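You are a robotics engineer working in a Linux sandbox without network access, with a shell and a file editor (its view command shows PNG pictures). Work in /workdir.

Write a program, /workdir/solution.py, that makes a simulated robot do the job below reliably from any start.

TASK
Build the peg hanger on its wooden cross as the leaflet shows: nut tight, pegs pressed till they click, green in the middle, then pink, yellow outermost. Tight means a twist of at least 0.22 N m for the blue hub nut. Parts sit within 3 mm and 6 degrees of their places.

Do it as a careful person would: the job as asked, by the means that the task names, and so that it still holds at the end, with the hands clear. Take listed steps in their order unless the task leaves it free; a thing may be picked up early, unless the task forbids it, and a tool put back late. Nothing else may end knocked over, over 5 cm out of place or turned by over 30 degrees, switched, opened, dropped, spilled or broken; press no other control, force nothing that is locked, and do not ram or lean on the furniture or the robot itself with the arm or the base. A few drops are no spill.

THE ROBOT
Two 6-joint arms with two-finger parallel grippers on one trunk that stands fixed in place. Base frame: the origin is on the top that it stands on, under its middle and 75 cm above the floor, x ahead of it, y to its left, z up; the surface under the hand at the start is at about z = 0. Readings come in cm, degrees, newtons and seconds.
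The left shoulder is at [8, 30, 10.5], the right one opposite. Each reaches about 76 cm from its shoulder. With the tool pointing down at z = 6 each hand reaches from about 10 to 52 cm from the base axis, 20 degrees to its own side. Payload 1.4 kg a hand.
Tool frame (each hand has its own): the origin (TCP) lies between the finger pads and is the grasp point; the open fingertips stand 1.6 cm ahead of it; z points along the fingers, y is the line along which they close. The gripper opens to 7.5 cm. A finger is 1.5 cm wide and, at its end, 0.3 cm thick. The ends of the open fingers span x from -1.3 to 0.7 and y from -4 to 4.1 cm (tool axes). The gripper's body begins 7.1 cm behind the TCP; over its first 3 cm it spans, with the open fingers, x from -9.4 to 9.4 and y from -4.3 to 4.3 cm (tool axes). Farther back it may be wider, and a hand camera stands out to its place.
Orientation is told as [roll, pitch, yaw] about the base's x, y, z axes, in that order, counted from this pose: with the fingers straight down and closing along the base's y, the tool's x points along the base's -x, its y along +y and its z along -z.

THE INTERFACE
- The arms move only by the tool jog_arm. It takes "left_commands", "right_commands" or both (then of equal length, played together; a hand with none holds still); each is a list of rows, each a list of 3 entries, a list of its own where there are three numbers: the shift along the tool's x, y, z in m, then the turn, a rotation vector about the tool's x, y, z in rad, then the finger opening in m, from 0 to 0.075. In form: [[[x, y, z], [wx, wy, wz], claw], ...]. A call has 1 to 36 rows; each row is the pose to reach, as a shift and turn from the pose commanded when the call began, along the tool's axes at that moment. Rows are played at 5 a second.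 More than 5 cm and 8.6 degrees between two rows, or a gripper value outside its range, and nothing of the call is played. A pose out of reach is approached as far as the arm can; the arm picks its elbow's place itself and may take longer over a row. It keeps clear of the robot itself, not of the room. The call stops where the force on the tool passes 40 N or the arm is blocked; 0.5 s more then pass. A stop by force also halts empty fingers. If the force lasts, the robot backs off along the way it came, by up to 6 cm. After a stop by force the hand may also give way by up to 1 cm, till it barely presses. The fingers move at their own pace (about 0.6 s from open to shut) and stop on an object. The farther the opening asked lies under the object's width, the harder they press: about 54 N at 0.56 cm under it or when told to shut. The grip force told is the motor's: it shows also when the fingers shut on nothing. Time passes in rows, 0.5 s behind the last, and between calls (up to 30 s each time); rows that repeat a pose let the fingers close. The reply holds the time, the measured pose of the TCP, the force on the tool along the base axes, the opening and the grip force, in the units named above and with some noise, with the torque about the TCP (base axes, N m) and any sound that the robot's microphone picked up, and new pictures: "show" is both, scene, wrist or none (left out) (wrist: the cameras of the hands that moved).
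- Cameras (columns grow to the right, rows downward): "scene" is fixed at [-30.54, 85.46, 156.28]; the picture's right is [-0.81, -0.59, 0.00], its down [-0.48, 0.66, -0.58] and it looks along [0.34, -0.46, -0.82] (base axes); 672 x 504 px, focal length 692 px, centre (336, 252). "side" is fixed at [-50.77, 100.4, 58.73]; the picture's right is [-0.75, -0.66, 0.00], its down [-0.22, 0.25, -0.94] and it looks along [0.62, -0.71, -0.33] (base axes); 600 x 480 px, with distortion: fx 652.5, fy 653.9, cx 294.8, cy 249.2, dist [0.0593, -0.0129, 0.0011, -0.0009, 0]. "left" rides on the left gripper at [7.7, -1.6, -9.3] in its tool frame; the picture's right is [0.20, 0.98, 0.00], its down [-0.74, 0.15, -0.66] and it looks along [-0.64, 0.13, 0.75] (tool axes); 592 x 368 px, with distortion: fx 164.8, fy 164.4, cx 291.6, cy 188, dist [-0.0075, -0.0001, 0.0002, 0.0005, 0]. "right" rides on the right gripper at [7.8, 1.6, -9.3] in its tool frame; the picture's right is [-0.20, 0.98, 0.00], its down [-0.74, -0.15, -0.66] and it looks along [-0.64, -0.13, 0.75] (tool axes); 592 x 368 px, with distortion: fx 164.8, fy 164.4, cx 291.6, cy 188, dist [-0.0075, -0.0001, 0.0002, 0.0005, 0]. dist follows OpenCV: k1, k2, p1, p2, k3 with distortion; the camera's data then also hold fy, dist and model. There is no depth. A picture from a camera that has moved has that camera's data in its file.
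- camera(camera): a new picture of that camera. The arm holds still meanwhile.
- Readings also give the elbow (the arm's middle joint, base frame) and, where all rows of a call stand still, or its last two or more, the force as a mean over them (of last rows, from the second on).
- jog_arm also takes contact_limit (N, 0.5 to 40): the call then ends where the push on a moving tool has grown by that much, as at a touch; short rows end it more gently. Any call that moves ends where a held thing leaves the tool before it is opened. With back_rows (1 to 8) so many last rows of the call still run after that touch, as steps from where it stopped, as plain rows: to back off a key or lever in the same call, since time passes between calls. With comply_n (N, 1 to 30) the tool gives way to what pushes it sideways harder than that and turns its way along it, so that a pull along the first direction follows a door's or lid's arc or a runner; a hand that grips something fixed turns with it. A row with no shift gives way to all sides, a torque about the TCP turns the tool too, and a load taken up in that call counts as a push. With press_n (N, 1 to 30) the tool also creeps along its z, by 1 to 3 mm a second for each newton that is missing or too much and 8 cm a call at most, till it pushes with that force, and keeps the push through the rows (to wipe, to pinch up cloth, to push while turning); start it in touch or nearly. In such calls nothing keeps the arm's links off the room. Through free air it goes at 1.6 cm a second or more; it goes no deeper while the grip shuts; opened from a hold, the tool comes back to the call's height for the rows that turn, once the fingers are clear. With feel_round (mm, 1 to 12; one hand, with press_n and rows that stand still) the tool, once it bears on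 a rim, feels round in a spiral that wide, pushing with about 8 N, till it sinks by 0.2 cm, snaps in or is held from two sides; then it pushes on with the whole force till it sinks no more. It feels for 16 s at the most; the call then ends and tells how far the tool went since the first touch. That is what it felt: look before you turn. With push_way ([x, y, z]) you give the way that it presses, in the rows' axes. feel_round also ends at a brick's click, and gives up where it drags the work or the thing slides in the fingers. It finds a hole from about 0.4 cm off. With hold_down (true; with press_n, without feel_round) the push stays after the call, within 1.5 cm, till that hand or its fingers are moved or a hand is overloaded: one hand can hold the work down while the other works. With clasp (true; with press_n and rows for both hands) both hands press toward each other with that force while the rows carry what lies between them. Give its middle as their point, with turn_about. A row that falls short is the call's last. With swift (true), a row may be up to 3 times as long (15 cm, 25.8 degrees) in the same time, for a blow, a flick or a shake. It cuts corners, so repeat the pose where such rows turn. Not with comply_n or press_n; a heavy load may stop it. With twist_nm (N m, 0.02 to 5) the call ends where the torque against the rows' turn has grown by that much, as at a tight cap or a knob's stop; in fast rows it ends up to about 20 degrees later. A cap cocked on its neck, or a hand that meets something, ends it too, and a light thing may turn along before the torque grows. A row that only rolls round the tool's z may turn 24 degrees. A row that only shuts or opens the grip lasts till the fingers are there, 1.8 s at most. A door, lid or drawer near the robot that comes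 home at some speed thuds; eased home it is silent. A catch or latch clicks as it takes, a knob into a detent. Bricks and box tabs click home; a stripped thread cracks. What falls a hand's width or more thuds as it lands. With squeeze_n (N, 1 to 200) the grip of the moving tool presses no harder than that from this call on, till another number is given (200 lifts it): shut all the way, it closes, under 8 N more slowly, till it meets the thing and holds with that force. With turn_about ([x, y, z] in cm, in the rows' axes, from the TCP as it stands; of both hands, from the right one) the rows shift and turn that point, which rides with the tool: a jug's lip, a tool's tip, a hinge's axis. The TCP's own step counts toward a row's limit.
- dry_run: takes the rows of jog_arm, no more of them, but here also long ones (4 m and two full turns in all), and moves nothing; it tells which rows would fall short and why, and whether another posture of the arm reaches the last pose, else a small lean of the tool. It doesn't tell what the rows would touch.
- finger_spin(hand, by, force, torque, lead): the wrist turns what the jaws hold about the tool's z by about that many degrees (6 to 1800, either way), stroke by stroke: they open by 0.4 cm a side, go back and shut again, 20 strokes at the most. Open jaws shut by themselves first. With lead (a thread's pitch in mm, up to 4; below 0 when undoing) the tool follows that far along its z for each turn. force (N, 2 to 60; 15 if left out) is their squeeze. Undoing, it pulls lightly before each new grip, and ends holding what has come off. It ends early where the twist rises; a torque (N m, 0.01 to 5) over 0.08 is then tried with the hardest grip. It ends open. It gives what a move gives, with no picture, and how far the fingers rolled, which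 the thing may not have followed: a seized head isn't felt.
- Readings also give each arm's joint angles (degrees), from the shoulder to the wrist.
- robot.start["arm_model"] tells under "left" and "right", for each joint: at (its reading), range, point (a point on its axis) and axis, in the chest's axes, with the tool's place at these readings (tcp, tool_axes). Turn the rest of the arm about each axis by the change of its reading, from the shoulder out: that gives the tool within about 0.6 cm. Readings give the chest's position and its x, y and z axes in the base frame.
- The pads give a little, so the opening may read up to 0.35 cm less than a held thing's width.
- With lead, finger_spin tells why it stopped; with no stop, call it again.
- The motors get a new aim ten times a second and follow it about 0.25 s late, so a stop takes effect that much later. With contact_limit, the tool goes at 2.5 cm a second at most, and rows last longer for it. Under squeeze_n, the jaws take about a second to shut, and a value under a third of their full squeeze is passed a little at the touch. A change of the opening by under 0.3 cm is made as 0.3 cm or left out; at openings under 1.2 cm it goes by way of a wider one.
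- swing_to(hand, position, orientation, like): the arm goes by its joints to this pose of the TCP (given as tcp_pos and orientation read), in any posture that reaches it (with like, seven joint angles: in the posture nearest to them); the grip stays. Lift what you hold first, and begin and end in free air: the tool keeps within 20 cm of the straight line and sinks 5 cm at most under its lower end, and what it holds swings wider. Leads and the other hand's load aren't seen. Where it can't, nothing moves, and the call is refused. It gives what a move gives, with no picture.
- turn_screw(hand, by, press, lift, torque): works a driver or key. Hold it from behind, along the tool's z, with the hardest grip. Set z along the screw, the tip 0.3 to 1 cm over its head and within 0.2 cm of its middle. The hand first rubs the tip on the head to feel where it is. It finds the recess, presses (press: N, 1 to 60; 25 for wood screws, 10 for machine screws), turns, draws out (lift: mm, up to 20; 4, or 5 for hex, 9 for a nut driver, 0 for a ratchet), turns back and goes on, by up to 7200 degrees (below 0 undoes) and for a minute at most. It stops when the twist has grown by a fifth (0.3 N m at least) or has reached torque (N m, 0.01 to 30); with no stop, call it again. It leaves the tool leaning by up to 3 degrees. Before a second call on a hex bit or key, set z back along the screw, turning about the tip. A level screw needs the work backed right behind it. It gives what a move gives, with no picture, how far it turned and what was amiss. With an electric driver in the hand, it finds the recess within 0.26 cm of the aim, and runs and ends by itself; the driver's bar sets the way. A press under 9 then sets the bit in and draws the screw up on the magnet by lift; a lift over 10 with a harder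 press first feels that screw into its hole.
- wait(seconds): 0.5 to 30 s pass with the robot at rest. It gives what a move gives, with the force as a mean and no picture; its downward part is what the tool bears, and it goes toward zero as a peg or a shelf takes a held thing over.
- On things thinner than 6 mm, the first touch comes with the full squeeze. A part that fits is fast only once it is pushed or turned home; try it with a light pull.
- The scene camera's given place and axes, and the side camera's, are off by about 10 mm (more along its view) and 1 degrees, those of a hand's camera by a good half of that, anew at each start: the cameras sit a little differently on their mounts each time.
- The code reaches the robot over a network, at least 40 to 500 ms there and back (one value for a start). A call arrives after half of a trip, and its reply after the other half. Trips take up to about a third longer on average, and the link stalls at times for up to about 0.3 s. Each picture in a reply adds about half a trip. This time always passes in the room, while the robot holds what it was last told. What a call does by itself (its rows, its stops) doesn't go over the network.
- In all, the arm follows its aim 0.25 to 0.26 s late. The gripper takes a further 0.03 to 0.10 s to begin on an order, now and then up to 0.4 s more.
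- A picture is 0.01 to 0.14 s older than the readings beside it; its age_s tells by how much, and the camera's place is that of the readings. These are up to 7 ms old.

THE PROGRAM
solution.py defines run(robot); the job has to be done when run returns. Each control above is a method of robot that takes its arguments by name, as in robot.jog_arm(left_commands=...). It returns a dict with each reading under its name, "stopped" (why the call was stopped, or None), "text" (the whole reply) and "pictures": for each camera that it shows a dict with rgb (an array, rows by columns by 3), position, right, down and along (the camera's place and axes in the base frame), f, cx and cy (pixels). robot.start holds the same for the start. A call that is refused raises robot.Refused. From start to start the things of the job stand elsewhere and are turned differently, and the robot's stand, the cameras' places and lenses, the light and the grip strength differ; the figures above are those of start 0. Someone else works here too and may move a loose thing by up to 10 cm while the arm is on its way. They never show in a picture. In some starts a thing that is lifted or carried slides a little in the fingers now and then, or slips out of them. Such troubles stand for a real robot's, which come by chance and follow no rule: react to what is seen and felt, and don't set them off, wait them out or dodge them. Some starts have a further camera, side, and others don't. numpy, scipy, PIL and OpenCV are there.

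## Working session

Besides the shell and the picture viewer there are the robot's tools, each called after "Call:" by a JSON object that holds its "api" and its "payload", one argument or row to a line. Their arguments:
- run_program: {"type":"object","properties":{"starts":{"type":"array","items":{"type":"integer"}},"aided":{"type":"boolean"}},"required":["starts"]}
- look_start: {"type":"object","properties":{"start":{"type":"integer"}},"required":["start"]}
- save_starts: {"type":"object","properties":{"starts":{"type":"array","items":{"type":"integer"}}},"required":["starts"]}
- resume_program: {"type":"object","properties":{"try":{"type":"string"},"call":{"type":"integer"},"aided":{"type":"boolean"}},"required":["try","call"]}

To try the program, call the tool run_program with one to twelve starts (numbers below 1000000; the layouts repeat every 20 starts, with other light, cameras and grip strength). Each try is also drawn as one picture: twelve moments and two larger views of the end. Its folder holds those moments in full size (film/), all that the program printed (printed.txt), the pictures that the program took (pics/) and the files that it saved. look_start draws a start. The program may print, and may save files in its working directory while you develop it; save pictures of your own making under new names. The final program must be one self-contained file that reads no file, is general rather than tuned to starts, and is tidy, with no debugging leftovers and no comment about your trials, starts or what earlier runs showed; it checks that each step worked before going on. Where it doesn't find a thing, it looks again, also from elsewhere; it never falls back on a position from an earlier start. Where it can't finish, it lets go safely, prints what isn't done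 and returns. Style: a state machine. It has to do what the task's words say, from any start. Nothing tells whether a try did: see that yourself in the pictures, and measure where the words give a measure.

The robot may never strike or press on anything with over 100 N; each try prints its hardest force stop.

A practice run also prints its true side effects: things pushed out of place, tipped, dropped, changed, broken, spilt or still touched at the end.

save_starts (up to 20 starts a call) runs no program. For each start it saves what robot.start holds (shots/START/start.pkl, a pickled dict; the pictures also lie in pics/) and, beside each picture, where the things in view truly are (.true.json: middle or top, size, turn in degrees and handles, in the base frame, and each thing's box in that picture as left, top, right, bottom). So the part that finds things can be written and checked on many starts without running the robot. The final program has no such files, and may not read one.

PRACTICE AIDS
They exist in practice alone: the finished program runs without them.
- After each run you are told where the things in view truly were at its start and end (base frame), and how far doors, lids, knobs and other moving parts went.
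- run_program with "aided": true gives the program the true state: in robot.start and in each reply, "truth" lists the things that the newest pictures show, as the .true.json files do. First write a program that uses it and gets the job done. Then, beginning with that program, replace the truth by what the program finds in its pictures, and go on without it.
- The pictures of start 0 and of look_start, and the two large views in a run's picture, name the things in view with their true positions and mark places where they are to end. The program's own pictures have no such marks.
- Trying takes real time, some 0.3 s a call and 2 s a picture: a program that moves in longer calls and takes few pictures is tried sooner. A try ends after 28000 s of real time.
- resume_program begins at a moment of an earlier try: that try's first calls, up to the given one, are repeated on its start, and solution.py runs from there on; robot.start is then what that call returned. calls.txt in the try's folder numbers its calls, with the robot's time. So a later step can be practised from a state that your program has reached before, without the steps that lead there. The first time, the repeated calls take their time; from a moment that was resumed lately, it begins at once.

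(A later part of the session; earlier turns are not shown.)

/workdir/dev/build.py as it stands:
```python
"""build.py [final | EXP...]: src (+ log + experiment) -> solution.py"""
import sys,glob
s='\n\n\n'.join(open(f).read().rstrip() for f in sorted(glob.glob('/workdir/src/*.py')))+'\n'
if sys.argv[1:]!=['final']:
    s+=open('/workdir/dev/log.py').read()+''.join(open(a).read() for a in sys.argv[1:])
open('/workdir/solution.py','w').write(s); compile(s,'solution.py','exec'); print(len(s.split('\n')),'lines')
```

```bash
cd /workdir; python dev/build.py; export OMP_NUM_THREADS=1; (timeout 570 python dev/t24.py 8 9 10 11 12 13 16 17 18 19 > /tmp/a1.txt 2>&1 &  timeout 570 python dev/mock.py 18 > /tmp/a2.txt 2>&1; wait); cut -c1-330 /tmp/a1.txt; tail -5 /tmp/a2.txt | cut -c1-300
```

```text
2277 lines
8 (35, 4) w1.5/llr/25 w1.2/llr/24 w2.3/lRlr/25 w1.2/llr/23 b1.0/llr/20 g4.3/Rllr/21 p2.0/Rllr/21 p3.1/rLrl/21 p1.7/rrl/25 p2.0/rLrl/25 y5.1/rLrl/21 y2.8/Rllr/25 y1.5/rrl/25 y1.4/rLrl/21 32s
    white arm left [ 0.47 31.    1.66] [0. 0. 0.] lean 0 [24.88 21.23 99.54 59.23  0.   24.88]
9 (30, 14) w0.7/llr/18 w1.3/llr/21 w1.0/lRlr/31 wD5.8/llR/88 w4.9/llr/19 b1.0/lRlr/24 g2.3/Rllr/21 p1.6/Rllr/25 p1.1/Rllr/29 p2.0/rLrl/25 p2.0/Rllr/25 y1.5/Rllr/25 y1.6/Rllr/29 y1.6/rrl/25 y1.7/Rllr/25 38s
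10 (35, 4) w1.7/llr/25 w3.3/llr/21 w2.9/lRlr/27 w1.1/llr/24 b1.3/llr/20 g2.3/rLrl/21 p2.0/Rllr/21 p3.1/rLrl/21 p1.7/rrl/25 p2.0/rLrl/25 y5.3/rLrl/21 y2.8/Rllr/25 y1.5/rrl/25 y1.4/rLrl/21 31s
    white arm left [ -4.83 -12.75   0.76] [  0.   0. 120.] lean 16 [-57.8   27.29  92.29  44.43  -0.61   2.11]
11 (35, 4) w2.4/llr/25 w0.9/llr/20 wD6.5/lRlr/22 w2.5/RLrrl/21 wS6.0/lRlr/23 b1.4/llr/20 g4.3/Rllr/21 p2.0/Rllr/21 p3.1/rLrl/21 p1.7/rrl/25 p2.0/rLrl/25 y5.1/rLrl/21 y2.8/Rllr/25 y1.5/rrl/25 y1.4/rLrl/21 46s
12 (35, 14) w0.9/llr/22 w0.6/llr/21 w1.2/lRlr/31 w1.0/llr/23 b0.8/lRlr/24 g2.9/Rllr/21 p2.2/Rllr/21 p1.2/Rllr/29 p2.5/rLrl/21 p2.1/Rllr/25 y2.3/Rllr/21 y2.7/Rllr/29 y1.9/rrl/25 y2.8/Rllr/21 31s
13 (35, 14) w1.3/llr/22 w0.7/llr/25 w1.1/lRlr/31 w0.8/llr/23 b1.0/lRlr/24 g2.9/Rllr/21 p2.2/Rllr/21 p1.2/Rllr/29 p2.5/rLrl/21 p2.1/Rllr/25 y2.3/Rllr/21 y2.7/Rllr/29 y1.9/rrl/25 y2.8/Rllr/21 27s
16 (35, 4) w1.6/llr/25 w3.2/llr/21 w2.3/lRlr/25 w1.0/llr/23 b1.3/lRlr/20 g3.0/rLrl/21 p2.0/Rllr/21 p3.1/rLrl/21 p1.7/rrl/25 p2.0/rLrl/25 y5.4/rLrl/21 y2.8/Rllr/25 y1.5/rrl/25 y1.4/rLrl/21 34s
17 (35, 4) w1.4/llr/25 w1.0/llr/20 w1.4/lRlr/25 w1.1/llr/23 b1.0/llr/20 g4.3/Rllr/21 p2.0/Rllr/21 p3.1/rLrl/21 p1.7/rrl/25 p2.0/rLrl/25 y5.1/rLrl/21 y2.8/Rllr/25 y1.5/rrl/25 y1.4/rLrl/21 32s
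    white arm left [ -4.83 -12.75   0.76] [  0.   0. 120.] lean 8 [-66.72  40.38  71.13  60.55   0.93  -6.66]
18 (30, -1) w2.6/llr/25 w0.7/llr/25 wD6.8/lRlr/26 w2.4/Lrrl/21 wS8.4/Lrrl/21 b1.3/lRlr/20 g2.0/rLrl/25 p1.9/rrl/25 p1.9/rrl/25 p1.2/rrl/25 p1.4/rLrl/25 y3.4/rrl/25 y3.1/Rllr/22 y1.0/rrl/29 y1.0/rLrl/21 54s
19 (35, 4) w1.9/llr/25 w1.5/llr/24 w2.4/lRlr/25 w2.0/lRlr/24 b1.5/lRlr/20 g2.3/rLrl/21 p2.0/Rllr/21 p3.1/rLrl/21 p1.7/rrl/25 p2.0/rLrl/25 y5.3/rLrl/21 y2.8/Rllr/25 y1.5/rrl/25 y1.4/rLrl/21 35s
      yellow peg [ -0.34 -11.78  12.52] y-92.1 t0.2 | off [-0.01  0.    0.02] y88 t0 seat [-0.   -0.02 -0.01] [-0.  -0.  -0.1]
      yellow peg [11.76 -0.32 12.51] y177.6 t0.5 | off [-0.01 -0.    0.01] y178 t0 seat [-0.02 -0.02  0.01] [-0.   0.4 -0.5]
      yellow peg [ 0.33 11.77 12.51] y88.1 t0.2 | off [-0.   -0.    0.01] y-92 t0 seat [-0.03  0.01 -0.02] [0.  0.2 0. ]
END t=731 calls=407 cpu=300 rss=298 setbacks=0.3 {}
robot s 730.9999999999994 real 302.7461807727814
```

```bash
cd /workdir; python dev/build.py; rm -rf /tmp/src_018; cp -r src /tmp/src_018
```

```text
2277 lines
```

Call:
{"api": "run_program", "payload": {
  "starts": [84,81,95,91,98,94,89,87,83,90],
  "aided": true
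}}

```text
start 84: the program ran to its end; ended at 1069 s after 481 calls; force stops 0; side effects: none; picture: runs/018_start84/film.png
truly, at the start (base frame, cm): white hanger arm middle [33.2, 17.0, 2.7], turned 0.0 degrees; white hanger arm middle [14.5, 31.1, 0.7], turned 92.0 degrees; white hanger arm middle [33.2, 26.0, 2.7], turned 0.0 degrees; white hanger arm middle [33.0, 34.5, 1.8], turned 12.0 degrees; blue hub nut middle [20.1, 17.3, 2.3], turned 55.0 degrees; green hanger peg middle [36.5, -26.0, 4.5], turned -90.0 degrees; pink hanger peg middle [22.5, -20.0, 4.5], turned -90.0 degrees; pink hanger peg middle [22.5, -32.0, 4.5], turned -90.0 degrees; pink hanger peg middle [29.5, -26.0, 4.5], turned -90.0 degrees; pink hanger peg middle [36.5, -32.0, 4.5], turned -90.0 degrees; yellow hanger peg middle [22.5, -26.0, 4.5], turned -90.0 degrees; yellow hanger peg middle [29.5, -20.0, 4.5], turned -90.0 degrees; yellow hanger peg middle [29.5, -32.0, 4.5], turned -90.0 degrees; yellow hanger peg middle [36.5, -20.0, 4.5], turned -90.0 degrees; pale blue wash basin middle [53.0, -53.7, 5.0], turned -90.0 degrees; small orange t-shirt middle [52.9, -54.6, 3.6], its own corners (two of the hem, then the upper outer ends) [[61.5, -53.2, 0.6], [53.7, -55.0, 0.5], [48.1, -44.7, 0.5], [58.6, -62.0, 0.5]], the middle of its top edge [43.9, -51.8, 0.6], 21% lying open
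truly, at the end (base frame, cm): white hanger arm middle [30.2, 6.1, 9.3], turned 90.0 degrees; white hanger arm middle [22.9, -0.8, 9.3], turned 180.0 degrees; white hanger arm middle [37.2, -1.2, 9.3], turned -1.0 degrees; white hanger arm middle [29.9, -8.2, 9.3], turned -90.0 degrees; blue hub nut middle [30.0, -1.0, 10.9], turned -26.0 degrees; green hanger peg middle [30.0, -1.0, 14.6], turned -89.0 degrees; pink hanger peg middle [29.9, -7.8, 12.5], turned -89.0 degrees; pink hanger peg middle [23.2, -0.8, 12.5], turned 0.0 degrees; pink hanger peg middle [30.2, 5.8, 12.5], turned -89.0 degrees; pink hanger peg middle [36.8, -1.2, 12.5], turned -1.0 degrees; yellow hanger peg middle [18.2, -0.8, 12.5], turned 0.0 degrees; yellow hanger peg middle [41.8, -1.3, 12.5], turned 178.0 degrees; yellow hanger peg middle [29.9, -12.8, 12.5], turned 91.0 degrees; yellow hanger peg middle [30.2, 10.8, 12.5], turned -89.0 degrees; small orange t-shirt middle [52.9, -54.6, 3.6], its own corners (two of the hem, then the upper outer ends) [[61.5, -53.2, 0.6], [53.7, -55.0, 0.5], [48.1, -44.7, 0.5], [58.6, -62.0, 0.5]], the middle of its top edge [43.9, -51.8, 0.6], 21% lying open; pale blue wash basin middle [53.0, -53.7, 5.0], turned -90.0 degrees
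truly, parts that move: clothes peg jaw turns from 0 (shut) to 18 (open) degrees: -0 at the start, -0 to -0 on the way, -0 at the end
The hanger is built.
END t=1069 calls=481 cpu=166 rss=282 setbacks=1.8 {'CARRY: the right arm has met something': 1}

start 81: the program ran to its end; ended at 968 s after 476 calls; force stops 0; side effects: none; picture: runs/018_start81/film.png
truly, at the start (base frame, cm): white hanger arm middle [33.2, 27.0, 2.7], turned 0.0 degrees; white hanger arm middle [40.2, 36.1, 2.2], turned 145.0 degrees; white hanger arm middle [37.6, 44.7, 1.8], turned 6.0 degrees; white hanger arm middle [22.1, 46.1, 1.6], turned 143.0 degrees; blue hub nut middle [18.7, 27.1, 2.3], turned -59.0 degrees; green hanger peg middle [36.5, -16.0, 4.5], turned -90.0 degrees; pink hanger peg middle [22.5, -10.0, 4.5], turned -90.0 degrees; pink hanger peg middle [22.5, -22.0, 4.5], turned -90.0 degrees; pink hanger peg middle [29.5, -16.0, 4.5], turned -90.0 degrees; pink hanger peg middle [36.5, -22.0, 4.5], turned -90.0 degrees; yellow hanger peg middle [22.5, -16.0, 4.5], turned -90.0 degrees; yellow hanger peg middle [29.5, -10.0, 4.5], turned -90.0 degrees; yellow hanger peg middle [29.5, -22.0, 4.5], turned -90.0 degrees; yellow hanger peg middle [36.5, -10.0, 4.5], turned -90.0 degrees; pale blue wash basin middle [53.0, -43.7, 5.0], turned -90.0 degrees; small orange t-shirt middle [52.9, -44.6, 3.6], its own corners (two of the hem, then the upper outer ends) [[61.5, -43.2, 0.6], [53.7, -45.0, 0.5], [48.1, -34.7, 0.5], [58.6, -52.0, 0.5]], the middle of its top edge [43.9, -41.8, 0.6], 21% lying open
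truly, at the end (base frame, cm): white hanger arm middle [37.2, 8.9, 9.3], turned 0.0 degrees; white hanger arm middle [22.9, 9.2, 9.3], turned 180.0 degrees; white hanger arm middle [29.8, 1.9, 9.3], turned -91.0 degrees; white hanger arm middle [30.1, 16.2, 9.3], turned 91.0 degrees; blue hub nut middle [30.0, 9.0, 10.8], turned 80.0 degrees; green hanger peg middle [30.0, 9.0, 14.6], turned -89.0 degrees; pink hanger peg middle [36.8, 8.9, 12.5], turned 0.0 degrees; pink hanger peg middle [23.2, 9.2, 12.5], turned 0.0 degrees; pink hanger peg middle [30.1, 15.8, 12.5], turned -90.0 degrees; pink hanger peg middle [29.8, 2.3, 12.5], turned -90.0 degrees; yellow hanger peg middle [41.8, 8.9, 12.5], turned -1.0 degrees; yellow hanger peg middle [29.7, -2.7, 12.5], turned -90.0 degrees; yellow hanger peg middle [18.2, 9.2, 12.5], turned -180.0 degrees; yellow hanger peg middle [30.1, 20.8, 12.5], turned -90.0 degrees; clothes peg jaw middle [27.1, -67.8, 11.0], turned to -0.0 degrees (shut 0.0, open 18.0); clothes peg middle [28.2, -67.8, 11.0], turned -89.0 degrees
truly, parts that move: clothes peg jaw turns from 0 (shut) to 18 (open) degrees: -0 at the start, -0 to -0 on the way, -0 at the end
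The hanger is built.
END t=968 calls=476 cpu=140 rss=315 setbacks=0.3 {}

start 95: the program ran to its end; ended at 1066 s after 482 calls; force stops 0; side effects: none; picture: runs/018_start95/film.png
truly, at the start (base frame, cm): white hanger arm middle [33.2, 12.0, 2.7], turned 0.0 degrees; white hanger arm middle [35.4, 27.6, 1.4], turned -88.0 degrees; white hanger arm middle [20.0, 28.5, 1.8], turned 112.0 degrees; white hanger arm middle [15.4, 14.2, 1.6], turned -122.0 degrees; blue hub nut middle [28.8, 32.1, 1.9], turned 165.0 degrees; green hanger peg middle [36.5, -31.0, 4.5], turned -90.0 degrees; pink hanger peg middle [22.5, -25.0, 4.5], turned -90.0 degrees; pink hanger peg middle [22.5, -37.0, 4.5], turned -90.0 degrees; pink hanger peg middle [29.5, -31.0, 4.5], turned -90.0 degrees; pink hanger peg middle [36.5, -37.0, 4.5], turned -90.0 degrees; yellow hanger peg middle [22.5, -31.0, 4.5], turned -90.0 degrees; yellow hanger peg middle [29.5, -25.0, 4.5], turned -90.0 degrees; yellow hanger peg middle [29.5, -37.0, 4.5], turned -90.0 degrees; yellow hanger peg middle [36.5, -25.0, 4.5], turned -90.0 degrees; blue hanger hub middle [30.0, -6.0, 5.9], turned -90.0 degrees; peg hanger leaflet middle [56.5, -9.5, 13.3], turned -91.0 degrees
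truly, at the end (base frame, cm): white hanger arm middle [37.1, -6.3, 9.3], turned -1.0 degrees; white hanger arm middle [22.8, -5.9, 9.3], turned -180.0 degrees; white hanger arm middle [30.2, 1.1, 9.3], turned 89.0 degrees; white hanger arm middle [29.8, -13.2, 9.3], turned -90.0 degrees; blue hub nut middle [30.0, -6.1, 10.9], turned -115.0 degrees; green hanger peg middle [30.0, -6.1, 14.6], turned -89.0 degrees; pink hanger peg middle [30.2, 0.8, 12.5], turned -91.0 degrees; pink hanger peg middle [23.2, -5.9, 12.5], turned 0.0 degrees; pink hanger peg middle [29.8, -12.8, 12.5], turned 90.0 degrees; pink hanger peg middle [36.7, -6.3, 12.5], turned 0.0 degrees; yellow hanger peg middle [18.2, -5.9, 12.5], turned 1.0 degrees; yellow hanger peg middle [30.3, 5.8, 12.5], turned -90.0 degrees; yellow hanger peg middle [29.8, -17.8, 12.5], turned -90.0 degrees; yellow hanger peg middle [41.7, -6.3, 12.5], turned -179.0 degrees; small orange t-shirt middle [52.9, -59.6, 3.6], its own corners (two of the hem, then the upper outer ends) [[61.5, -58.2, 0.6], [53.7, -60.0, 0.5], [48.1, -49.7, 0.5], [58.6, -67.0, 0.5]], the middle of its top edge [43.9, -56.8, 0.6], 21% lying open; pale blue wash basin middle [53.0, -58.7, 5.0], turned -90.0 degrees
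The hanger is built.
END t=1066 calls=482 cpu=169 rss=281 setbacks=2.6 {'FETCH: the fingers did not shut squarely on the white arm': 1, 'FETCH: the blue nut is no longer where it was': 1}

start 91: the program ran to its end; ended at 971 s after 478 calls; force stops 0; side effects: none; picture: runs/018_start91/film.png
truly, at the start (base frame, cm): white hanger arm middle [31.3, 26.8, 2.2], turned -123.0 degrees; white hanger arm middle [35.3, 42.0, 1.4], turned -26.0 degrees; white hanger arm middle [44.0, 28.7, 2.4], turned -167.0 degrees; white hanger arm middle [44.5, 34.7, 2.3], turned -161.0 degrees; blue hub nut middle [22.2, 27.5, 2.3], turned 29.0 degrees; green hanger peg middle [41.5, -21.0, 4.5], turned -90.0 degrees; pink hanger peg middle [27.5, -15.0, 4.5], turned -90.0 degrees; pink hanger peg middle [27.5, -27.0, 4.5], turned -90.0 degrees; pink hanger peg middle [34.5, -21.0, 4.5], turned -90.0 degrees; pink hanger peg middle [41.5, -27.0, 4.5], turned -90.0 degrees; yellow hanger peg middle [27.5, -21.0, 4.5], turned -90.0 degrees; yellow hanger peg middle [34.5, -15.0, 4.5], turned -90.0 degrees; yellow hanger peg middle [34.5, -27.0, 4.5], turned -90.0 degrees; yellow hanger peg middle [41.5, -15.0, 4.5], turned -90.0 degrees; blue hanger hub middle [35.0, 4.0, 5.9], turned -90.0 degrees; pale blue wash basin middle [58.0, -48.7, 5.0], turned -90.0 degrees
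truly, at the end (base frame, cm): white hanger arm middle [34.8, -3.1, 9.3], turned -91.0 degrees; white hanger arm middle [42.2, 3.8, 9.3], turned -3.0 degrees; white hanger arm middle [35.1, 11.2, 9.3], turned 90.0 degrees; white hanger arm middle [27.8, 4.0, 9.3], turned -178.0 degrees; blue hub nut middle [35.0, 4.1, 10.8], turned -168.0 degrees; green hanger peg middle [35.0, 4.1, 14.6], turned -91.0 degrees; pink hanger peg middle [41.8, 3.8, 12.5], turned -4.0 degrees; pink hanger peg middle [34.9, -2.7, 12.5], turned -89.0 degrees; pink hanger peg middle [35.1, 10.8, 12.5], turned -91.0 degrees; pink hanger peg middle [28.2, 4.0, 12.5], turned 3.0 degrees; yellow hanger peg middle [35.1, 15.8, 12.5], turned -91.0 degrees; yellow hanger peg middle [23.2, 3.8, 12.5], turned -176.0 degrees; yellow hanger peg middle [34.8, -7.7, 12.5], turned 90.0 degrees; yellow hanger peg middle [46.8, 3.6, 12.5], turned -3.0 degrees; clothes peg middle [24.9, -72.9, 11.0], turned -92.0 degrees; clothes peg jaw middle [23.8, -72.9, 11.0], turned to -0.0 degrees (shut 0.0, open 18.0)
truly, parts that move: clothes peg jaw turns from 0 (shut) to 18 (open) degrees: -0 at the start, -0 to -0 on the way, -0 at the end
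The hanger is built.
END t=971 calls=478 cpu=150 rss=283 setbacks=0.3 {}

start 98: the program ran to its end; ended at 972 s after 453 calls; force stops 0; side effects: none; picture: runs/018_start98/film.png
truly, at the start (base frame, cm): white hanger arm middle [29.7, 39.0, 1.4], turned -120.0 degrees; white hanger arm middle [35.1, 17.6, 2.4], turned 130.0 degrees; white hanger arm middle [19.2, 33.6, 1.8], turned 100.0 degrees; white hanger arm middle [39.0, 36.4, 1.6], turned 142.0 degrees; blue hub nut middle [23.8, 18.4, 2.3], turned 167.0 degrees; green hanger peg middle [36.5, -26.0, 4.5], turned -90.0 degrees; pink hanger peg middle [22.5, -20.0, 4.5], turned -90.0 degrees; pink hanger peg middle [22.5, -32.0, 4.5], turned -90.0 degrees; pink hanger peg middle [29.5, -26.0, 4.5], turned -90.0 degrees; pink hanger peg middle [36.5, -32.0, 4.5], turned -90.0 degrees; yellow hanger peg middle [22.5, -26.0, 4.5], turned -90.0 degrees; yellow hanger peg middle [29.5, -20.0, 4.5], turned -90.0 degrees; yellow hanger peg middle [29.5, -32.0, 4.5], turned -90.0 degrees; yellow hanger peg middle [36.5, -20.0, 4.5], turned -90.0 degrees; pale blue wash basin middle [53.0, -53.7, 5.0], turned -90.0 degrees; small orange t-shirt middle [52.9, -54.6, 3.6], its own corners (two of the hem, then the upper outer ends) [[61.5, -53.2, 0.6], [53.7, -55.0, 0.5], [48.1, -44.7, 0.5], [58.6, -62.0, 0.5]], the middle of its top edge [43.9, -51.8, 0.6], 21% lying open
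truly, at the end (base frame, cm): white hanger arm middle [30.1, 6.2, 9.3], turned 91.0 degrees; white hanger arm middle [30.1, -8.1, 9.3], turned -88.0 degrees; white hanger arm middle [37.2, -1.1, 9.3], turned -1.0 degrees; white hanger arm middle [22.9, -0.7, 9.3], turned 179.0 degrees; blue hub nut middle [30.1, -0.9, 10.9], turned -22.0 degrees; green hanger peg middle [30.1, -0.9, 14.6], turned -90.0 degrees; pink hanger peg middle [30.1, -7.7, 12.5], turned -88.0 degrees; pink hanger peg middle [23.3, -0.7, 12.5], turned -1.0 degrees; pink hanger peg middle [36.8, -1.1, 12.5], turned 180.0 degrees; pink hanger peg middle [30.1, 5.9, 12.5], turned 91.0 degrees; yellow hanger peg middle [18.3, -0.6, 12.5], turned -1.0 degrees; yellow hanger peg middle [41.8, -1.2, 12.5], turned 179.0 degrees; yellow hanger peg middle [30.2, -12.7, 12.5], turned -88.0 degrees; yellow hanger peg middle [30.0, 10.9, 12.5], turned -88.0 degrees; clothes peg middle [19.9, -77.9, 11.0], turned -92.0 degrees; clothes peg middle [16.1, -77.9, 11.0], turned -89.0 degrees
truly, parts that move: clothes peg jaw turns from 0 (shut) to 18 (open) degrees: -0 at the start, -0 to -0 on the way, -0 at the end
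The hanger is built.
END t=972 calls=453 cpu=147 rss=282 setbacks=0.8 {}

start 94: the program ran to its end; ended at 1004 s after 461 calls; force stops 0; side effects: none; picture: runs/018_start94/film.png
truly, at the start (base frame, cm): white hanger arm middle [26.4, 22.4, 2.3], turned -170.0 degrees; white hanger arm middle [26.0, 41.7, 1.0], turned 3.0 degrees; white hanger arm middle [38.6, 24.6, 2.4], turned -66.0 degrees; white hanger arm middle [40.0, 42.1, 1.5], turned -39.0 degrees; blue hub nut middle [18.8, 33.2, 2.3], turned 61.0 degrees; green hanger peg middle [36.5, -21.0, 4.5], turned -90.0 degrees; pink hanger peg middle [22.5, -15.0, 4.5], turned -90.0 degrees; pink hanger peg middle [22.5, -27.0, 4.5], turned -90.0 degrees; pink hanger peg middle [29.5, -21.0, 4.5], turned -90.0 degrees; pink hanger peg middle [36.5, -27.0, 4.5], turned -90.0 degrees; yellow hanger peg middle [22.5, -21.0, 4.5], turned -90.0 degrees; yellow hanger peg middle [29.5, -15.0, 4.5], turned -90.0 degrees; yellow hanger peg middle [29.5, -27.0, 4.5], turned -90.0 degrees; yellow hanger peg middle [36.5, -15.0, 4.5], turned -90.0 degrees; pale blue wash basin middle [53.0, -48.7, 5.0], turned -90.0 degrees; small orange t-shirt middle [52.9, -49.6, 3.6], its own corners (two of the hem, then the upper outer ends) [[61.5, -48.2, 0.6], [53.7, -50.0, 0.5], [48.1, -39.7, 0.5], [58.6, -57.0, 0.5]], the middle of its top edge [43.9, -46.8, 0.6], 21% lying open
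truly, at the end (base frame, cm): white hanger arm middle [29.7, 11.2, 9.3], turned 93.0 degrees; white hanger arm middle [22.8, 3.8, 9.3], turned -176.0 degrees; white hanger arm middle [37.1, 4.3, 9.3], turned 3.0 degrees; white hanger arm middle [30.1, -3.1, 9.3], turned -88.0 degrees; blue hub nut middle [30.0, 4.1, 10.8], turned 166.0 degrees; green hanger peg middle [30.0, 4.1, 14.6], turned -87.0 degrees; pink hanger peg middle [36.7, 4.2, 12.5], turned 2.0 degrees; pink hanger peg middle [23.2, 3.8, 12.5], turned -177.0 degrees; pink hanger peg middle [29.7, 10.9, 12.5], turned -86.0 degrees; pink hanger peg middle [30.1, -2.7, 12.5], turned -89.0 degrees; yellow hanger peg middle [41.7, 4.5, 12.5], turned 2.0 degrees; yellow hanger peg middle [30.3, -7.7, 12.5], turned -89.0 degrees; yellow hanger peg middle [18.2, 3.5, 12.5], turned -177.0 degrees; yellow hanger peg middle [29.4, 15.9, 12.5], turned -88.0 degrees; clothes peg jaw middle [27.1, -72.8, 11.0], turned to -0.0 degrees (shut 0.0, open 18.0); clothes peg middle [24.3, -72.9, 11.0], turned -91.0 degrees
truly, parts that move: clothes peg jaw turns from 0 (shut) to 18 (open) degrees: -0 at the start, -0 to -0 on the way, -0 at the end
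The hanger is built.
END t=1004 calls=461 cpu=146 rss=284 setbacks=0.0 {}

start 89: the program ran to its end; ended at 1165 s after 470 calls; force stops 0; side effects: none; picture: runs/018_start89/film.png
truly, at the start (base frame, cm): white hanger arm middle [27.2, 47.0, 2.4], turned 1.0 degrees; white hanger arm middle [33.2, 36.5, 2.7], turned 0.0 degrees; white hanger arm middle [30.6, 51.4, 1.0], turned -4.0 degrees; white hanger arm middle [17.1, 43.6, 1.8], turned -4.0 degrees; blue hub nut middle [17.1, 32.2, 2.3], turned 171.0 degrees; green hanger peg middle [36.5, -11.0, 4.5], turned -90.0 degrees; pink hanger peg middle [22.5, -5.0, 4.5], turned -90.0 degrees; pink hanger peg middle [22.5, -17.0, 4.5], turned -90.0 degrees; pink hanger peg middle [29.5, -11.0, 4.5], turned -90.0 degrees; pink hanger peg middle [36.5, -17.0, 4.5], turned -90.0 degrees; yellow hanger peg middle [22.5, -11.0, 4.5], turned -90.0 degrees; yellow hanger peg middle [29.5, -5.0, 4.5], turned -90.0 degrees; yellow hanger peg middle [29.5, -17.0, 4.5], turned -90.0 degrees; yellow hanger peg middle [36.5, -5.0, 4.5], turned -90.0 degrees; small orange t-shirt middle [52.9, -39.6, 3.6], its own corners (two of the hem, then the upper outer ends) [[61.5, -38.2, 0.6], [53.7, -40.0, 0.5], [48.1, -29.7, 0.5], [58.6, -47.0, 0.5]], the middle of its top edge [43.9, -36.8, 0.6], 21% lying open; blue hanger hub middle [30.0, 14.0, 5.9], turned -90.0 degrees
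truly, at the end (base frame, cm): white hanger arm middle [29.8, 7.0, 9.3], turned -90.0 degrees; white hanger arm middle [37.1, 14.0, 9.3], turned 0.0 degrees; white hanger arm middle [22.8, 14.3, 9.3], turned 180.0 degrees; white hanger arm middle [30.1, 21.3, 9.3], turned 91.0 degrees; blue hub nut middle [30.0, 14.1, 10.8], turned 70.0 degrees; green hanger peg middle [30.0, 14.1, 14.6], turned -89.0 degrees; pink hanger peg middle [36.8, 14.0, 12.5], turned 0.0 degrees; pink hanger peg middle [23.2, 14.3, 12.5], turned -1.0 degrees; pink hanger peg middle [30.1, 20.9, 12.5], turned -89.0 degrees; pink hanger peg middle [29.8, 7.3, 12.5], turned -90.0 degrees; yellow hanger peg middle [41.8, 14.0, 12.5], turned -1.0 degrees; yellow hanger peg middle [30.0, 25.9, 12.5], turned -90.0 degrees; yellow hanger peg middle [29.8, 2.3, 12.5], turned -89.0 degrees; yellow hanger peg middle [18.2, 14.3, 12.5], turned -1.0 degrees; clothes peg jaw middle [27.1, -62.8, 11.0], turned to -0.0 degrees (shut 0.0, open 18.0); clothes peg middle [28.2, -62.8, 11.0], turned -89.0 degrees
truly, parts that move: clothes peg jaw turns from 0 (shut) to 18 (open) degrees: -0 at the start, -0 to -0 on the way, -0 at the end
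The hanger is built.
END t=1165 calls=470 cpu=141 rss=277 setbacks=6.5 {'PRESS: the arms have come too near each other': 1, 'RECOVER: the arms have come too near each other': 5}

start 87: the program ran to its end; ended at 1081 s after 475 calls; force stops 0; side effects: none; picture: runs/018_start87/film.png
truly, at the start (base frame, cm): white hanger arm middle [25.0, 32.4, 1.8], turned -82.0 degrees; white hanger arm middle [39.3, 40.4, 1.0], turned 3.0 degrees; white hanger arm middle [35.2, 36.2, 1.0], turned 0.0 degrees; white hanger arm middle [34.4, 25.9, 2.6], turned -139.0 degrees; blue hub nut middle [20.8, 19.6, 2.1], turned -157.0 degrees; green hanger peg middle [41.5, -26.0, 4.5], turned -90.0 degrees; pink hanger peg middle [27.5, -20.0, 4.5], turned -90.0 degrees; pink hanger peg middle [27.5, -32.0, 4.5], turned -90.0 degrees; pink hanger peg middle [34.5, -26.0, 4.5], turned -90.0 degrees; pink hanger peg middle [41.5, -32.0, 4.5], turned -90.0 degrees; yellow hanger peg middle [27.5, -26.0, 4.5], turned -90.0 degrees; yellow hanger peg middle [34.5, -20.0, 4.5], turned -90.0 degrees; yellow hanger peg middle [34.5, -32.0, 4.5], turned -90.0 degrees; yellow hanger peg middle [41.5, -20.0, 4.5], turned -90.0 degrees; blue hanger hub middle [35.0, -1.0, 5.9], turned -90.0 degrees; peg hanger board middle [35.0, -1.0, 4.1], turned -90.0 degrees
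truly, at the end (base frame, cm): white hanger arm middle [34.9, -8.3, 9.3], turned -89.0 degrees; white hanger arm middle [42.1, -1.4, 9.3], turned -2.0 degrees; white hanger arm middle [27.8, -1.1, 9.3], turned -179.0 degrees; white hanger arm middle [35.2, 6.0, 9.3], turned 88.0 degrees; blue hub nut middle [34.9, -1.1, 10.8], turned 2.0 degrees; green hanger peg middle [34.9, -1.1, 14.6], turned -90.0 degrees; pink hanger peg middle [41.8, -1.3, 12.5], turned 179.0 degrees; pink hanger peg middle [28.2, -1.1, 12.5], turned 2.0 degrees; pink hanger peg middle [34.9, -7.9, 12.5], turned -88.0 degrees; pink hanger peg middle [35.2, 5.7, 12.5], turned 88.0 degrees; yellow hanger peg middle [35.4, 10.7, 12.5], turned -94.0 degrees; yellow hanger peg middle [46.8, -1.5, 12.5], turned 179.0 degrees; yellow hanger peg middle [35.0, -12.9, 12.5], turned -89.0 degrees; yellow hanger peg middle [23.2, -1.2, 12.5], turned 1.0 degrees; clothes peg middle [24.9, -77.9, 11.0], turned -92.0 degrees; clothes peg jaw middle [28.3, -78.0, 11.0], turned to -0.0 degrees (shut 0.0, open 18.0)
truly, parts that move: clothes peg jaw turns from 0 (shut) to 18 (open) degrees: -0 at the start, -0 to -0 on the way, -0 at the end
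The hanger is built.
END t=1081 calls=475 cpu=158 rss=307 setbacks=0.0 {}

start 83: the program ran to its end; ended at 1131 s after 456 calls; force stops 0; side effects: none; picture: runs/018_start83/film.png
truly, at the start (base frame, cm): white hanger arm middle [26.2, 27.5, 1.8], turned -167.0 degrees; white hanger arm middle [27.4, 41.3, 1.8], turned -79.0 degrees; white hanger arm middle [44.2, 31.1, 2.4], turned 0.0 degrees; white hanger arm middle [26.1, 33.1, 1.8], turned -177.0 degrees; blue hub nut middle [43.6, 49.3, 1.5], turned -32.0 degrees; green hanger peg middle [41.5, -16.0, 4.5], turned -90.0 degrees; pink hanger peg middle [27.5, -10.0, 4.5], turned -90.0 degrees; pink hanger peg middle [27.5, -22.0, 4.5], turned -90.0 degrees; pink hanger peg middle [34.5, -16.0, 4.5], turned -90.0 degrees; pink hanger peg middle [41.5, -22.0, 4.5], turned -90.0 degrees; yellow hanger peg middle [27.5, -16.0, 4.5], turned -90.0 degrees; yellow hanger peg middle [34.5, -10.0, 4.5], turned -90.0 degrees; yellow hanger peg middle [34.5, -22.0, 4.5], turned -90.0 degrees; yellow hanger peg middle [41.5, -10.0, 4.5], turned -90.0 degrees; blue hanger hub middle [35.0, 9.0, 5.9], turned -90.0 degrees; peg hanger board middle [35.0, 9.0, 4.1], turned -90.0 degrees
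truly, at the end (base frame, cm): white hanger arm middle [27.9, 8.9, 9.3], turned -177.0 degrees; white hanger arm middle [34.9, 1.9, 9.3], turned -91.0 degrees; white hanger arm middle [42.1, 9.0, 9.3], turned 1.0 degrees; white hanger arm middle [34.9, 16.2, 9.3], turned 91.0 degrees; blue hub nut middle [35.0, 9.0, 10.8], turned 45.0 degrees; green hanger peg middle [35.0, 9.0, 14.6], turned -88.0 degrees; pink hanger peg middle [41.8, 9.0, 12.5], turned 1.0 degrees; pink hanger peg middle [35.0, 15.8, 12.5], turned -90.0 degrees; pink hanger peg middle [34.9, 2.3, 12.5], turned -90.0 degrees; pink hanger peg middle [28.2, 8.9, 12.5], turned -177.0 degrees; yellow hanger peg middle [46.8, 9.1, 12.5], turned 0.0 degrees; yellow hanger peg middle [34.9, -2.7, 12.5], turned -90.0 degrees; yellow hanger peg middle [23.2, 8.7, 12.5], turned 3.0 degrees; yellow hanger peg middle [34.8, 20.8, 12.5], turned -89.0 degrees; clothes peg middle [24.9, -67.9, 11.0], turned -92.0 degrees; clothes peg jaw middle [23.8, -67.9, 11.0], turned to -0.0 degrees (shut 0.0, open 18.0)
truly, parts that move: clothes peg jaw turns from 0 (shut) to 18 (open) degrees: -0 at the start, -0 to -0 on the way, -0 at the end
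The hanger is built.
END t=1130 calls=456 cpu=138 rss=285 setbacks=0.0 {}

start 90: the program ran to its end; ended at 988 s after 485 calls; force stops 0; side effects: none; picture: runs/018_start90/film.png
truly, at the start (base frame, cm): white hanger arm middle [44.4, 24.3, 2.4], turned 141.0 degrees; white hanger arm middle [23.2, 29.4, 1.8], turned -12.0 degrees; white hanger arm middle [40.9, 42.3, 1.5], turned -60.0 degrees; white hanger arm middle [29.0, 34.0, 1.8], turned 0.0 degrees; blue hub nut middle [31.5, 43.5, 1.5], turned 79.0 degrees; green hanger peg middle [41.5, -21.0, 4.5], turned -90.0 degrees; pink hanger peg middle [27.5, -15.0, 4.5], turned -90.0 degrees; pink hanger peg middle [27.5, -27.0, 4.5], turned -90.0 degrees; pink hanger peg middle [34.5, -21.0, 4.5], turned -90.0 degrees; pink hanger peg middle [41.5, -27.0, 4.5], turned -90.0 degrees; yellow hanger peg middle [27.5, -21.0, 4.5], turned -90.0 degrees; yellow hanger peg middle [34.5, -15.0, 4.5], turned -90.0 degrees; yellow hanger peg middle [34.5, -27.0, 4.5], turned -90.0 degrees; yellow hanger peg middle [41.5, -15.0, 4.5], turned -90.0 degrees; blue hanger hub middle [35.0, 4.0, 5.9], turned -90.0 degrees; pale blue wash basin middle [58.0, -48.7, 5.0], turned -90.0 degrees
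truly, at the end (base frame, cm): white hanger arm middle [27.9, 4.3, 9.3], turned -179.0 degrees; white hanger arm middle [35.2, 11.3, 9.3], turned 89.0 degrees; white hanger arm middle [42.2, 3.9, 9.3], turned -1.0 degrees; white hanger arm middle [34.9, -3.1, 9.3], turned -90.0 degrees; blue hub nut middle [35.0, 4.1, 10.9], turned 126.0 degrees; green hanger peg middle [35.0, 4.1, 14.6], turned -90.0 degrees; pink hanger peg middle [41.8, 3.9, 12.5], turned -2.0 degrees; pink hanger peg middle [34.9, -2.7, 12.5], turned -90.0 degrees; pink hanger peg middle [35.2, 10.9, 12.5], turned -90.0 degrees; pink hanger peg middle [28.2, 4.3, 12.5], turned 1.0 degrees; yellow hanger peg middle [46.8, 3.8, 12.5], turned -2.0 degrees; yellow hanger peg middle [23.2, 4.2, 12.5], turned -179.0 degrees; yellow hanger peg middle [34.9, -7.7, 12.5], turned 90.0 degrees; yellow hanger peg middle [35.3, 15.9, 12.5], turned -90.0 degrees; clothes peg jaw middle [23.8, -72.9, 11.0], turned to -0.0 degrees (shut 0.0, open 18.0); clothes peg middle [24.9, -72.9, 11.0], turned -92.0 degrees
truly, parts that move: clothes peg jaw turns from 0 (shut) to 18 (open) degrees: -0 at the start, -0 to -0 on the way, -0 at the end
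The hanger is built.
END t=988 calls=485 cpu=145 rss=292 setbacks=0.9 {}
```

```bash
cd /workdir; cat dev/log.py dev/q.py dev/t53.py dev/t16.py | cut -c1-260
```

```text
# ===== development only =====
import pickle as _pk, time as _time, os as _os
np.set_printoptions(precision=2,suppress=True,linewidth=170)
_K={k.name:k for k in [HUB_KIND,ARM_KIND,NUT_KIND,*PEG_KINDS.values()]}
_G={'log':None,'builder':None}
def _dump(cell):
    ix=lambda p:None if p is None or p not in cell.parts else cell.parts.index(p)
    return dict(leaflet=None if cell.leaflet is LEAFLET_ZONE else cell.leaflet.place,parts=[(p.kind.name,p.place) for p in cell.parts],seats=[(ix(s.part),s.failures) for s in cell.seats],
      hands=[{**{k:v for k,v in vars(h).items() if k not in('cell','shot','side_views','overviews','lens')},'part':ix(h.part),'calibration':None if h.calibration is None else dict(vars(h.calibration))} for h in cell.hands])
def _restore(st,readings):
    cell=Cell.__new__(Cell); cell.readings=readings; cell.clicks=0; cell.arms_apart=ARMS_APART
    cell.parts=[Part(_K[n],p) for n,p in st['parts']]; cell.hub=cell.parts[0]; cell.leaflet=LEAFLET_ZONE if st.get('leaflet',0) is None else leaflet(st.get('leaflet',pose((17,-3.5,0))),21.3); cell.seats=seats_on(Seat(HUB_KIND,None,pose(),cell.hub)); cell.hands
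    for s,(i,f) in zip(cell.seats,st['seats']): s.part=None if i is None else cell.parts[i]; s.failures=f
    for d in st['hands']:
        h=Hand.__new__(Hand); h.shunned=[]; vars(h).update(d); h.cell=cell; h.shot=None; h.lens=Picture(dict(rgb=np.zeros((368,592,3)),f=164.8,cx=291.6,cy=188,right=EX,down=EY,along=EZ,position=EZ)); cell.hands.append(h)
        h.part=None if d['part'] is None else cell.parts[d['part']]
        if d['calibration'] is not None:
            h.calibration=Calibration.__new__(Calibration); vars(h.calibration).update(d['calibration'])
    return cell
class _Log:
    def __init__(s,robot):
        s._r=robot; s.start=robot.start; s.Refused=robot.Refused; s.n=0; s.fresh=robot.start.get('truth') or []; s.t=0
        s._f=open('log.pkl','wb'); _pk.dump(('start',{},robot.start),s._f)
        s.hub=None; s.find()
    def find(s):
        for x in s.fresh:
            if s.hub is None and x['name'] in('blue hanger hub','peg hanger board'): s.hub=np.array([*x['centre'][:2],0])
    def note(s,kind,data):
        _pk.dump((kind,data,None),s._f); s._f.flush()
    def __getattr__(s,name):
        f=getattr(s._r,name)
        def call(**kw):
            r=f(**kw); s.n+=1; s.t=r.get('time',s.t)
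            if r.get('truth'): s.fresh=r['truth']; s.find()
            _pk.dump((name,kw,r),s._f); s._f.flush()
            if r.get('heard') or r.get('stopped') or 'out of reach' in r['text']: print('    !',s.n,r.get('heard'),r.get('stopped'),'OUT OF REACH' if 'out of reach' in r['text'] else '')
            return r
        return call
def _told(q,side):
    k=-1 if side=='left' else 1
    return [k*q[0],q[1],0,q[2],q[3],90-k*q[4],k*q[5]]
def tw(a):
    x=to_twist(a); return '%s %s'%(x[:3].round(2),np.degrees(x[3:]).round(1))
def truth_of(kind,place):
    L=_G['log']; c=apply(place,{'white arm':(4.75,0,1),'blue nut':(0,0,1.5),'hub':(0,0,5.9)}.get(kind.name,(0,0,3.1)))
    est='%s y%.1f t%.1f'%(c,heading(place[:,0]),angle(place[:3,2],EZ))
    T=[x for x in L.fresh if 'size' in x and all(w in x['name'] for w in kind.name.split()) and (kind is not HUB_KIND or 'nut' not in x['name'])]
    if not T or L.hub is None: return est
    x=min(T,key=lambda x:np.linalg.norm(x['centre']-L.hub-c))
    return est+' | off %s y%s t%s'%(c-(x['centre']-L.hub),x['yaw'],x['tilt'])
def _wrap(cls,name,after,before=None):
    f=getattr(cls,name)
    def g(*a,**k):
        if before: before(*a,**k)
        r=f(*a,**k); after(r,*a,**k); return r
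    setattr(cls,name,g)
def _hooks():
    def state(name):
        def before(b):
            L=_G['log']; L.note('state',(L.n,name,_dump(b.cell))); p=b.plan
            print('%s n=%d t=%.0f cpu=%.0f'%(name.upper(),L.n,L.t,_time.process_time()),'' if name not in('fetch','set_down','align') else '%s %s cost %.1f %s grasp %s lean %.0f/%.0f open %.1f end %s'%(p.hand.side,p.part.kind.name,p.cost,'seat' if p.seat else 
        def after(r,b):
            if name in('survey','finish'):
                for p in b.cell.parts:
                    s=[s for s in b.cell.seats if s.part is p]
                    if name=='survey' and not s and b.surveyed[0]>0 and 'peg' in p.kind.name and p.place[1,3]<-17 and p.place[2,2]>.99: continue
                    print('     ',p.kind.name,truth_of(p.kind,p.place),'seat '+tw(inverse(s[0].place())@nearest_alike(p.kind,p.place,s[0].place())) if s else '')
        _wrap(Builder,name,after,before)
    for s in State: state(s.name.lower())
    def look(p,h,lost=False):
        L=_G['log']; L.note('look',(L.n,h.side,p.pose,p.balance,p.located,_dump(h.cell)))
        if not p.located or gap(h.bias,pose())[0]>0.25: print('    look',L.n,h.side,'located',p.located,tw(h.bias))
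    _wrap(Hand,'look',look)
    _wrap(Cell,'find_leaflet',lambda r,c,p:print('    leaflet',c.leaflet is not LEAFLET_ZONE,tw(c.leaflet.place)))
    _wrap(Hand,'ease',lambda r,h:r and print('    ! eased',_G['log'].n,h.side))
    def measure(f,cell,part,pics,*a):
        if not f.good or _G.get('verbose') and len(pics)<3: print('    measure',_G['log'].n,part.kind.name,'sup %.2f/%d'%(f.support,f.count),truth_of(part.kind,f.place))
    _wrap(Cell,'measure',measure)
    _wrap(Builder,'sight',lambda r,b:print('    sight',_G['log'].n,tw(r),truth_of(b.plan.part.kind,b.plan.hand.held()),'F',b.plan.hand.reading('contact_force')))
    def gauge(r,cell,h,pics):
        if not r: print('    gauge failed',_G['log'].n)
        if max(np.divide(gap(h.grip,_G['grip']),(0.25,2.5)))>1: print('    grip changed',tw(h.grip@inverse(_G['grip'])))
    _wrap(Cell,'gauge',gauge,lambda cell,h,pics:_G.update(grip=h.grip))
    _wrap(Hand,'fingers',lambda r,h,o,s=200:o==0 and print('    shut',_G['log'].n,h.reading('width'),h.reading('gripper_force')))
    def jog(r,h,tws,show=(),**k):
        import inspect
        names=[f.function for f in inspect.stack(0)[:6]]
        if 'push' in names: print('    push',_G['log'].n,'F',h.reading('contact_force'))
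        if 'turn' in names or 'twist_nm' in k: print('    turn',_G['log'].n,'yaw %.1f'%heading(h.tool()[:3,1]),'M',h.reading('torque'),'F',h.reading('contact_force'),[(x['centre'][2],x['yaw']) for x in _G['log'].fresh if 'hub' in x['name']])
    _wrap(Hand,'jog',jog)
def run(robot):
    import builtins,sys
    global print
    out=open('trace.txt','w')
    def print(*a,**k):
        builtins.print(*a,file=out,flush=True); t=str(a[0])
        if t.split(' ')[0].endswith(':'): _G.setdefault('troubles',[]).append(t)
        if _G.get('loud') or t.split(' ')[0] in('END','Not','The'): builtins.print(t[:150],*a[1:])
    _G['log']=_Log(robot); _hooks(); globals()['MAX_SETBACKS']=8
    b=_G['builder']=Builder(_G['log'])
    if 'experiment' in globals(): experiment(b)
    else: b.run()
    import resource; print('END t=%.0f calls=%d cpu=%.0f rss=%d setbacks=%.1f'%(_G['log'].t,_G['log'].n,_time.process_time(),resource.getrusage(0).ru_maxrss/1024,b.setbacks),{t:_G['troubles'].count(t) for t in _G.get('troubles',[])})
"""q.py TRY STARTS...: one line per part"""
import sys,re,glob
t=int(sys.argv[1])
for k in sys.argv[2:] or sorted(d.split('start')[1] for d in glob.glob('/workdir/runs/%03d_start*'%t)):
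    print('==',k); cur=None; out=[]
    for l in open('/workdir/runs/%03d_start%s/trace.txt'%(t,k)):
        l=l.rstrip(); w=l.split()
        if not w: continue
        if w[0]=='FETCH': out.append('%s %s %s %s c%s lean %s:'%(w[1],w[4][0],w[5],'D' if 'DETOUR' in l else '',w[8],re.search(r'lean (\S+)',l)[1]))
        elif w[0].endswith(':') or w[0] in('Not','END'): out.append('  !! '+l[:130])
        elif w[0] in('SURVEY','TIGHTEN','SET_DOWN'): out[-1:]=[(out[-1] if out else '')+' '+w[0][:4]]
        elif not out: pass
        elif w[0]=='sight':
            m=re.search(r'off \[(.*?)\]',l); e=[float(x) for x in m[1].split()] if m else [0,0,0]; out[-1]+=' %.2f'%(e[0]**2+e[1]**2)**.5+('(z%+.1f)'%e[2] if abs(e[2])>.17 else '')
        elif w[0]=='PRESS': out[-1]+=' P'
        elif w[0]=='CARRY': out[-1]+=' C'
        elif w[0]=='push': out[-1]+='.'
        elif w[0]=='grip': out[-1]+=' g'
        elif w[0]=='gauge': out[-1]+=' GAUGE'
        elif w[0]=='!': out[-1]+=' '+('snap' if 'snap' in l else 'OOR' if 'OUT OF' in l else 'tq' if 'torque grew' in l else '<'+l[6:110]+'>')
        elif w[0]=='look' and 'False' in l: out[-1]+=' ?'+w[2][0]
    print('\n'.join(o[:330] for o in out))
"""t53.py TRY: parts that changed place between truths while no hand was near"""
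exec(open('/workdir/dev/dv.py').read())
for t in sys.argv[1:]:
  for d in sorted(glob.glob('/workdir/runs/%03d_start*'%int(t))):
    if not os.path.exists(d+'/log.pkl'): continue
    known=[]; n=-1; near=[]
    for name,kw,r in lg.stream(d):
        if r is None: continue
        n+=1
        if 'left_tcp_pos' in r: near+=[r[s+'_tcp_pos'] for s in('left','right') if r[s+'_width']<4.9 and (r[s+'_gripper_force']>5 and r[s+'_width']>.5)]
        for x in r.get('truth') or []:
            if not any(w in x['name'] for w in('hanger arm','hub nut','hanger peg','board')) or 'centre' not in x: continue
            c=np.array(x['centre'])
            if any(np.linalg.norm(c-k)<1 and nm==x['name'] for nm,k,_ in known): continue
            first=sum(nm==x['name'] for nm,k,_ in known)<(1 if any(w in x['name'] for w in('nut','green','board')) else 4)
            if not first and not any(np.linalg.norm(c-p)<8 for p in near): print(d[-14:],n,x['name'],c,x['yaw'],x['tilt'])
            known.append((x['name'],c,n))
"""t16.py TRY START LO HI: calls with joints"""
exec(open('/workdir/dev/dv.py').read())
t,k,lo,hi=map(int,sys.argv[1:5]); n=-1
for name,kw,r in lg.stream(rundir(t,k)):
    if r is None: continue
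    n+=1
    if n==0: sh={s:pose(r['chest position'],np.array(r['chest axes']).T)@pose((*r['arm_model'][s]['point'][0][:2],0)) for s in('left','right')}
    if lo<=n<=hi:
        print(n,{a:len(b) if 'commands' in a else b for a,b in kw.items()},r['time'])
        for s in('left','right'):
            if s+'_commands' in kw and np.abs(np.array([x[0]+x[1] for x in kw[s+'_commands']])).max()>0: print('    ',s,r[s+'_tcp_pos'],r[s+'_joint angles'],joints_for(inverse(sh[s])@tool_read(r,s)).round(1),'F',r[s+'_contact_force'],r[s+'_width'])
        for l in r['text'].split('\n'):
            if 'reach' in l or 'stopp' in l or 'heard' in l: print('     ',l[:420])
    if n>hi: break
```

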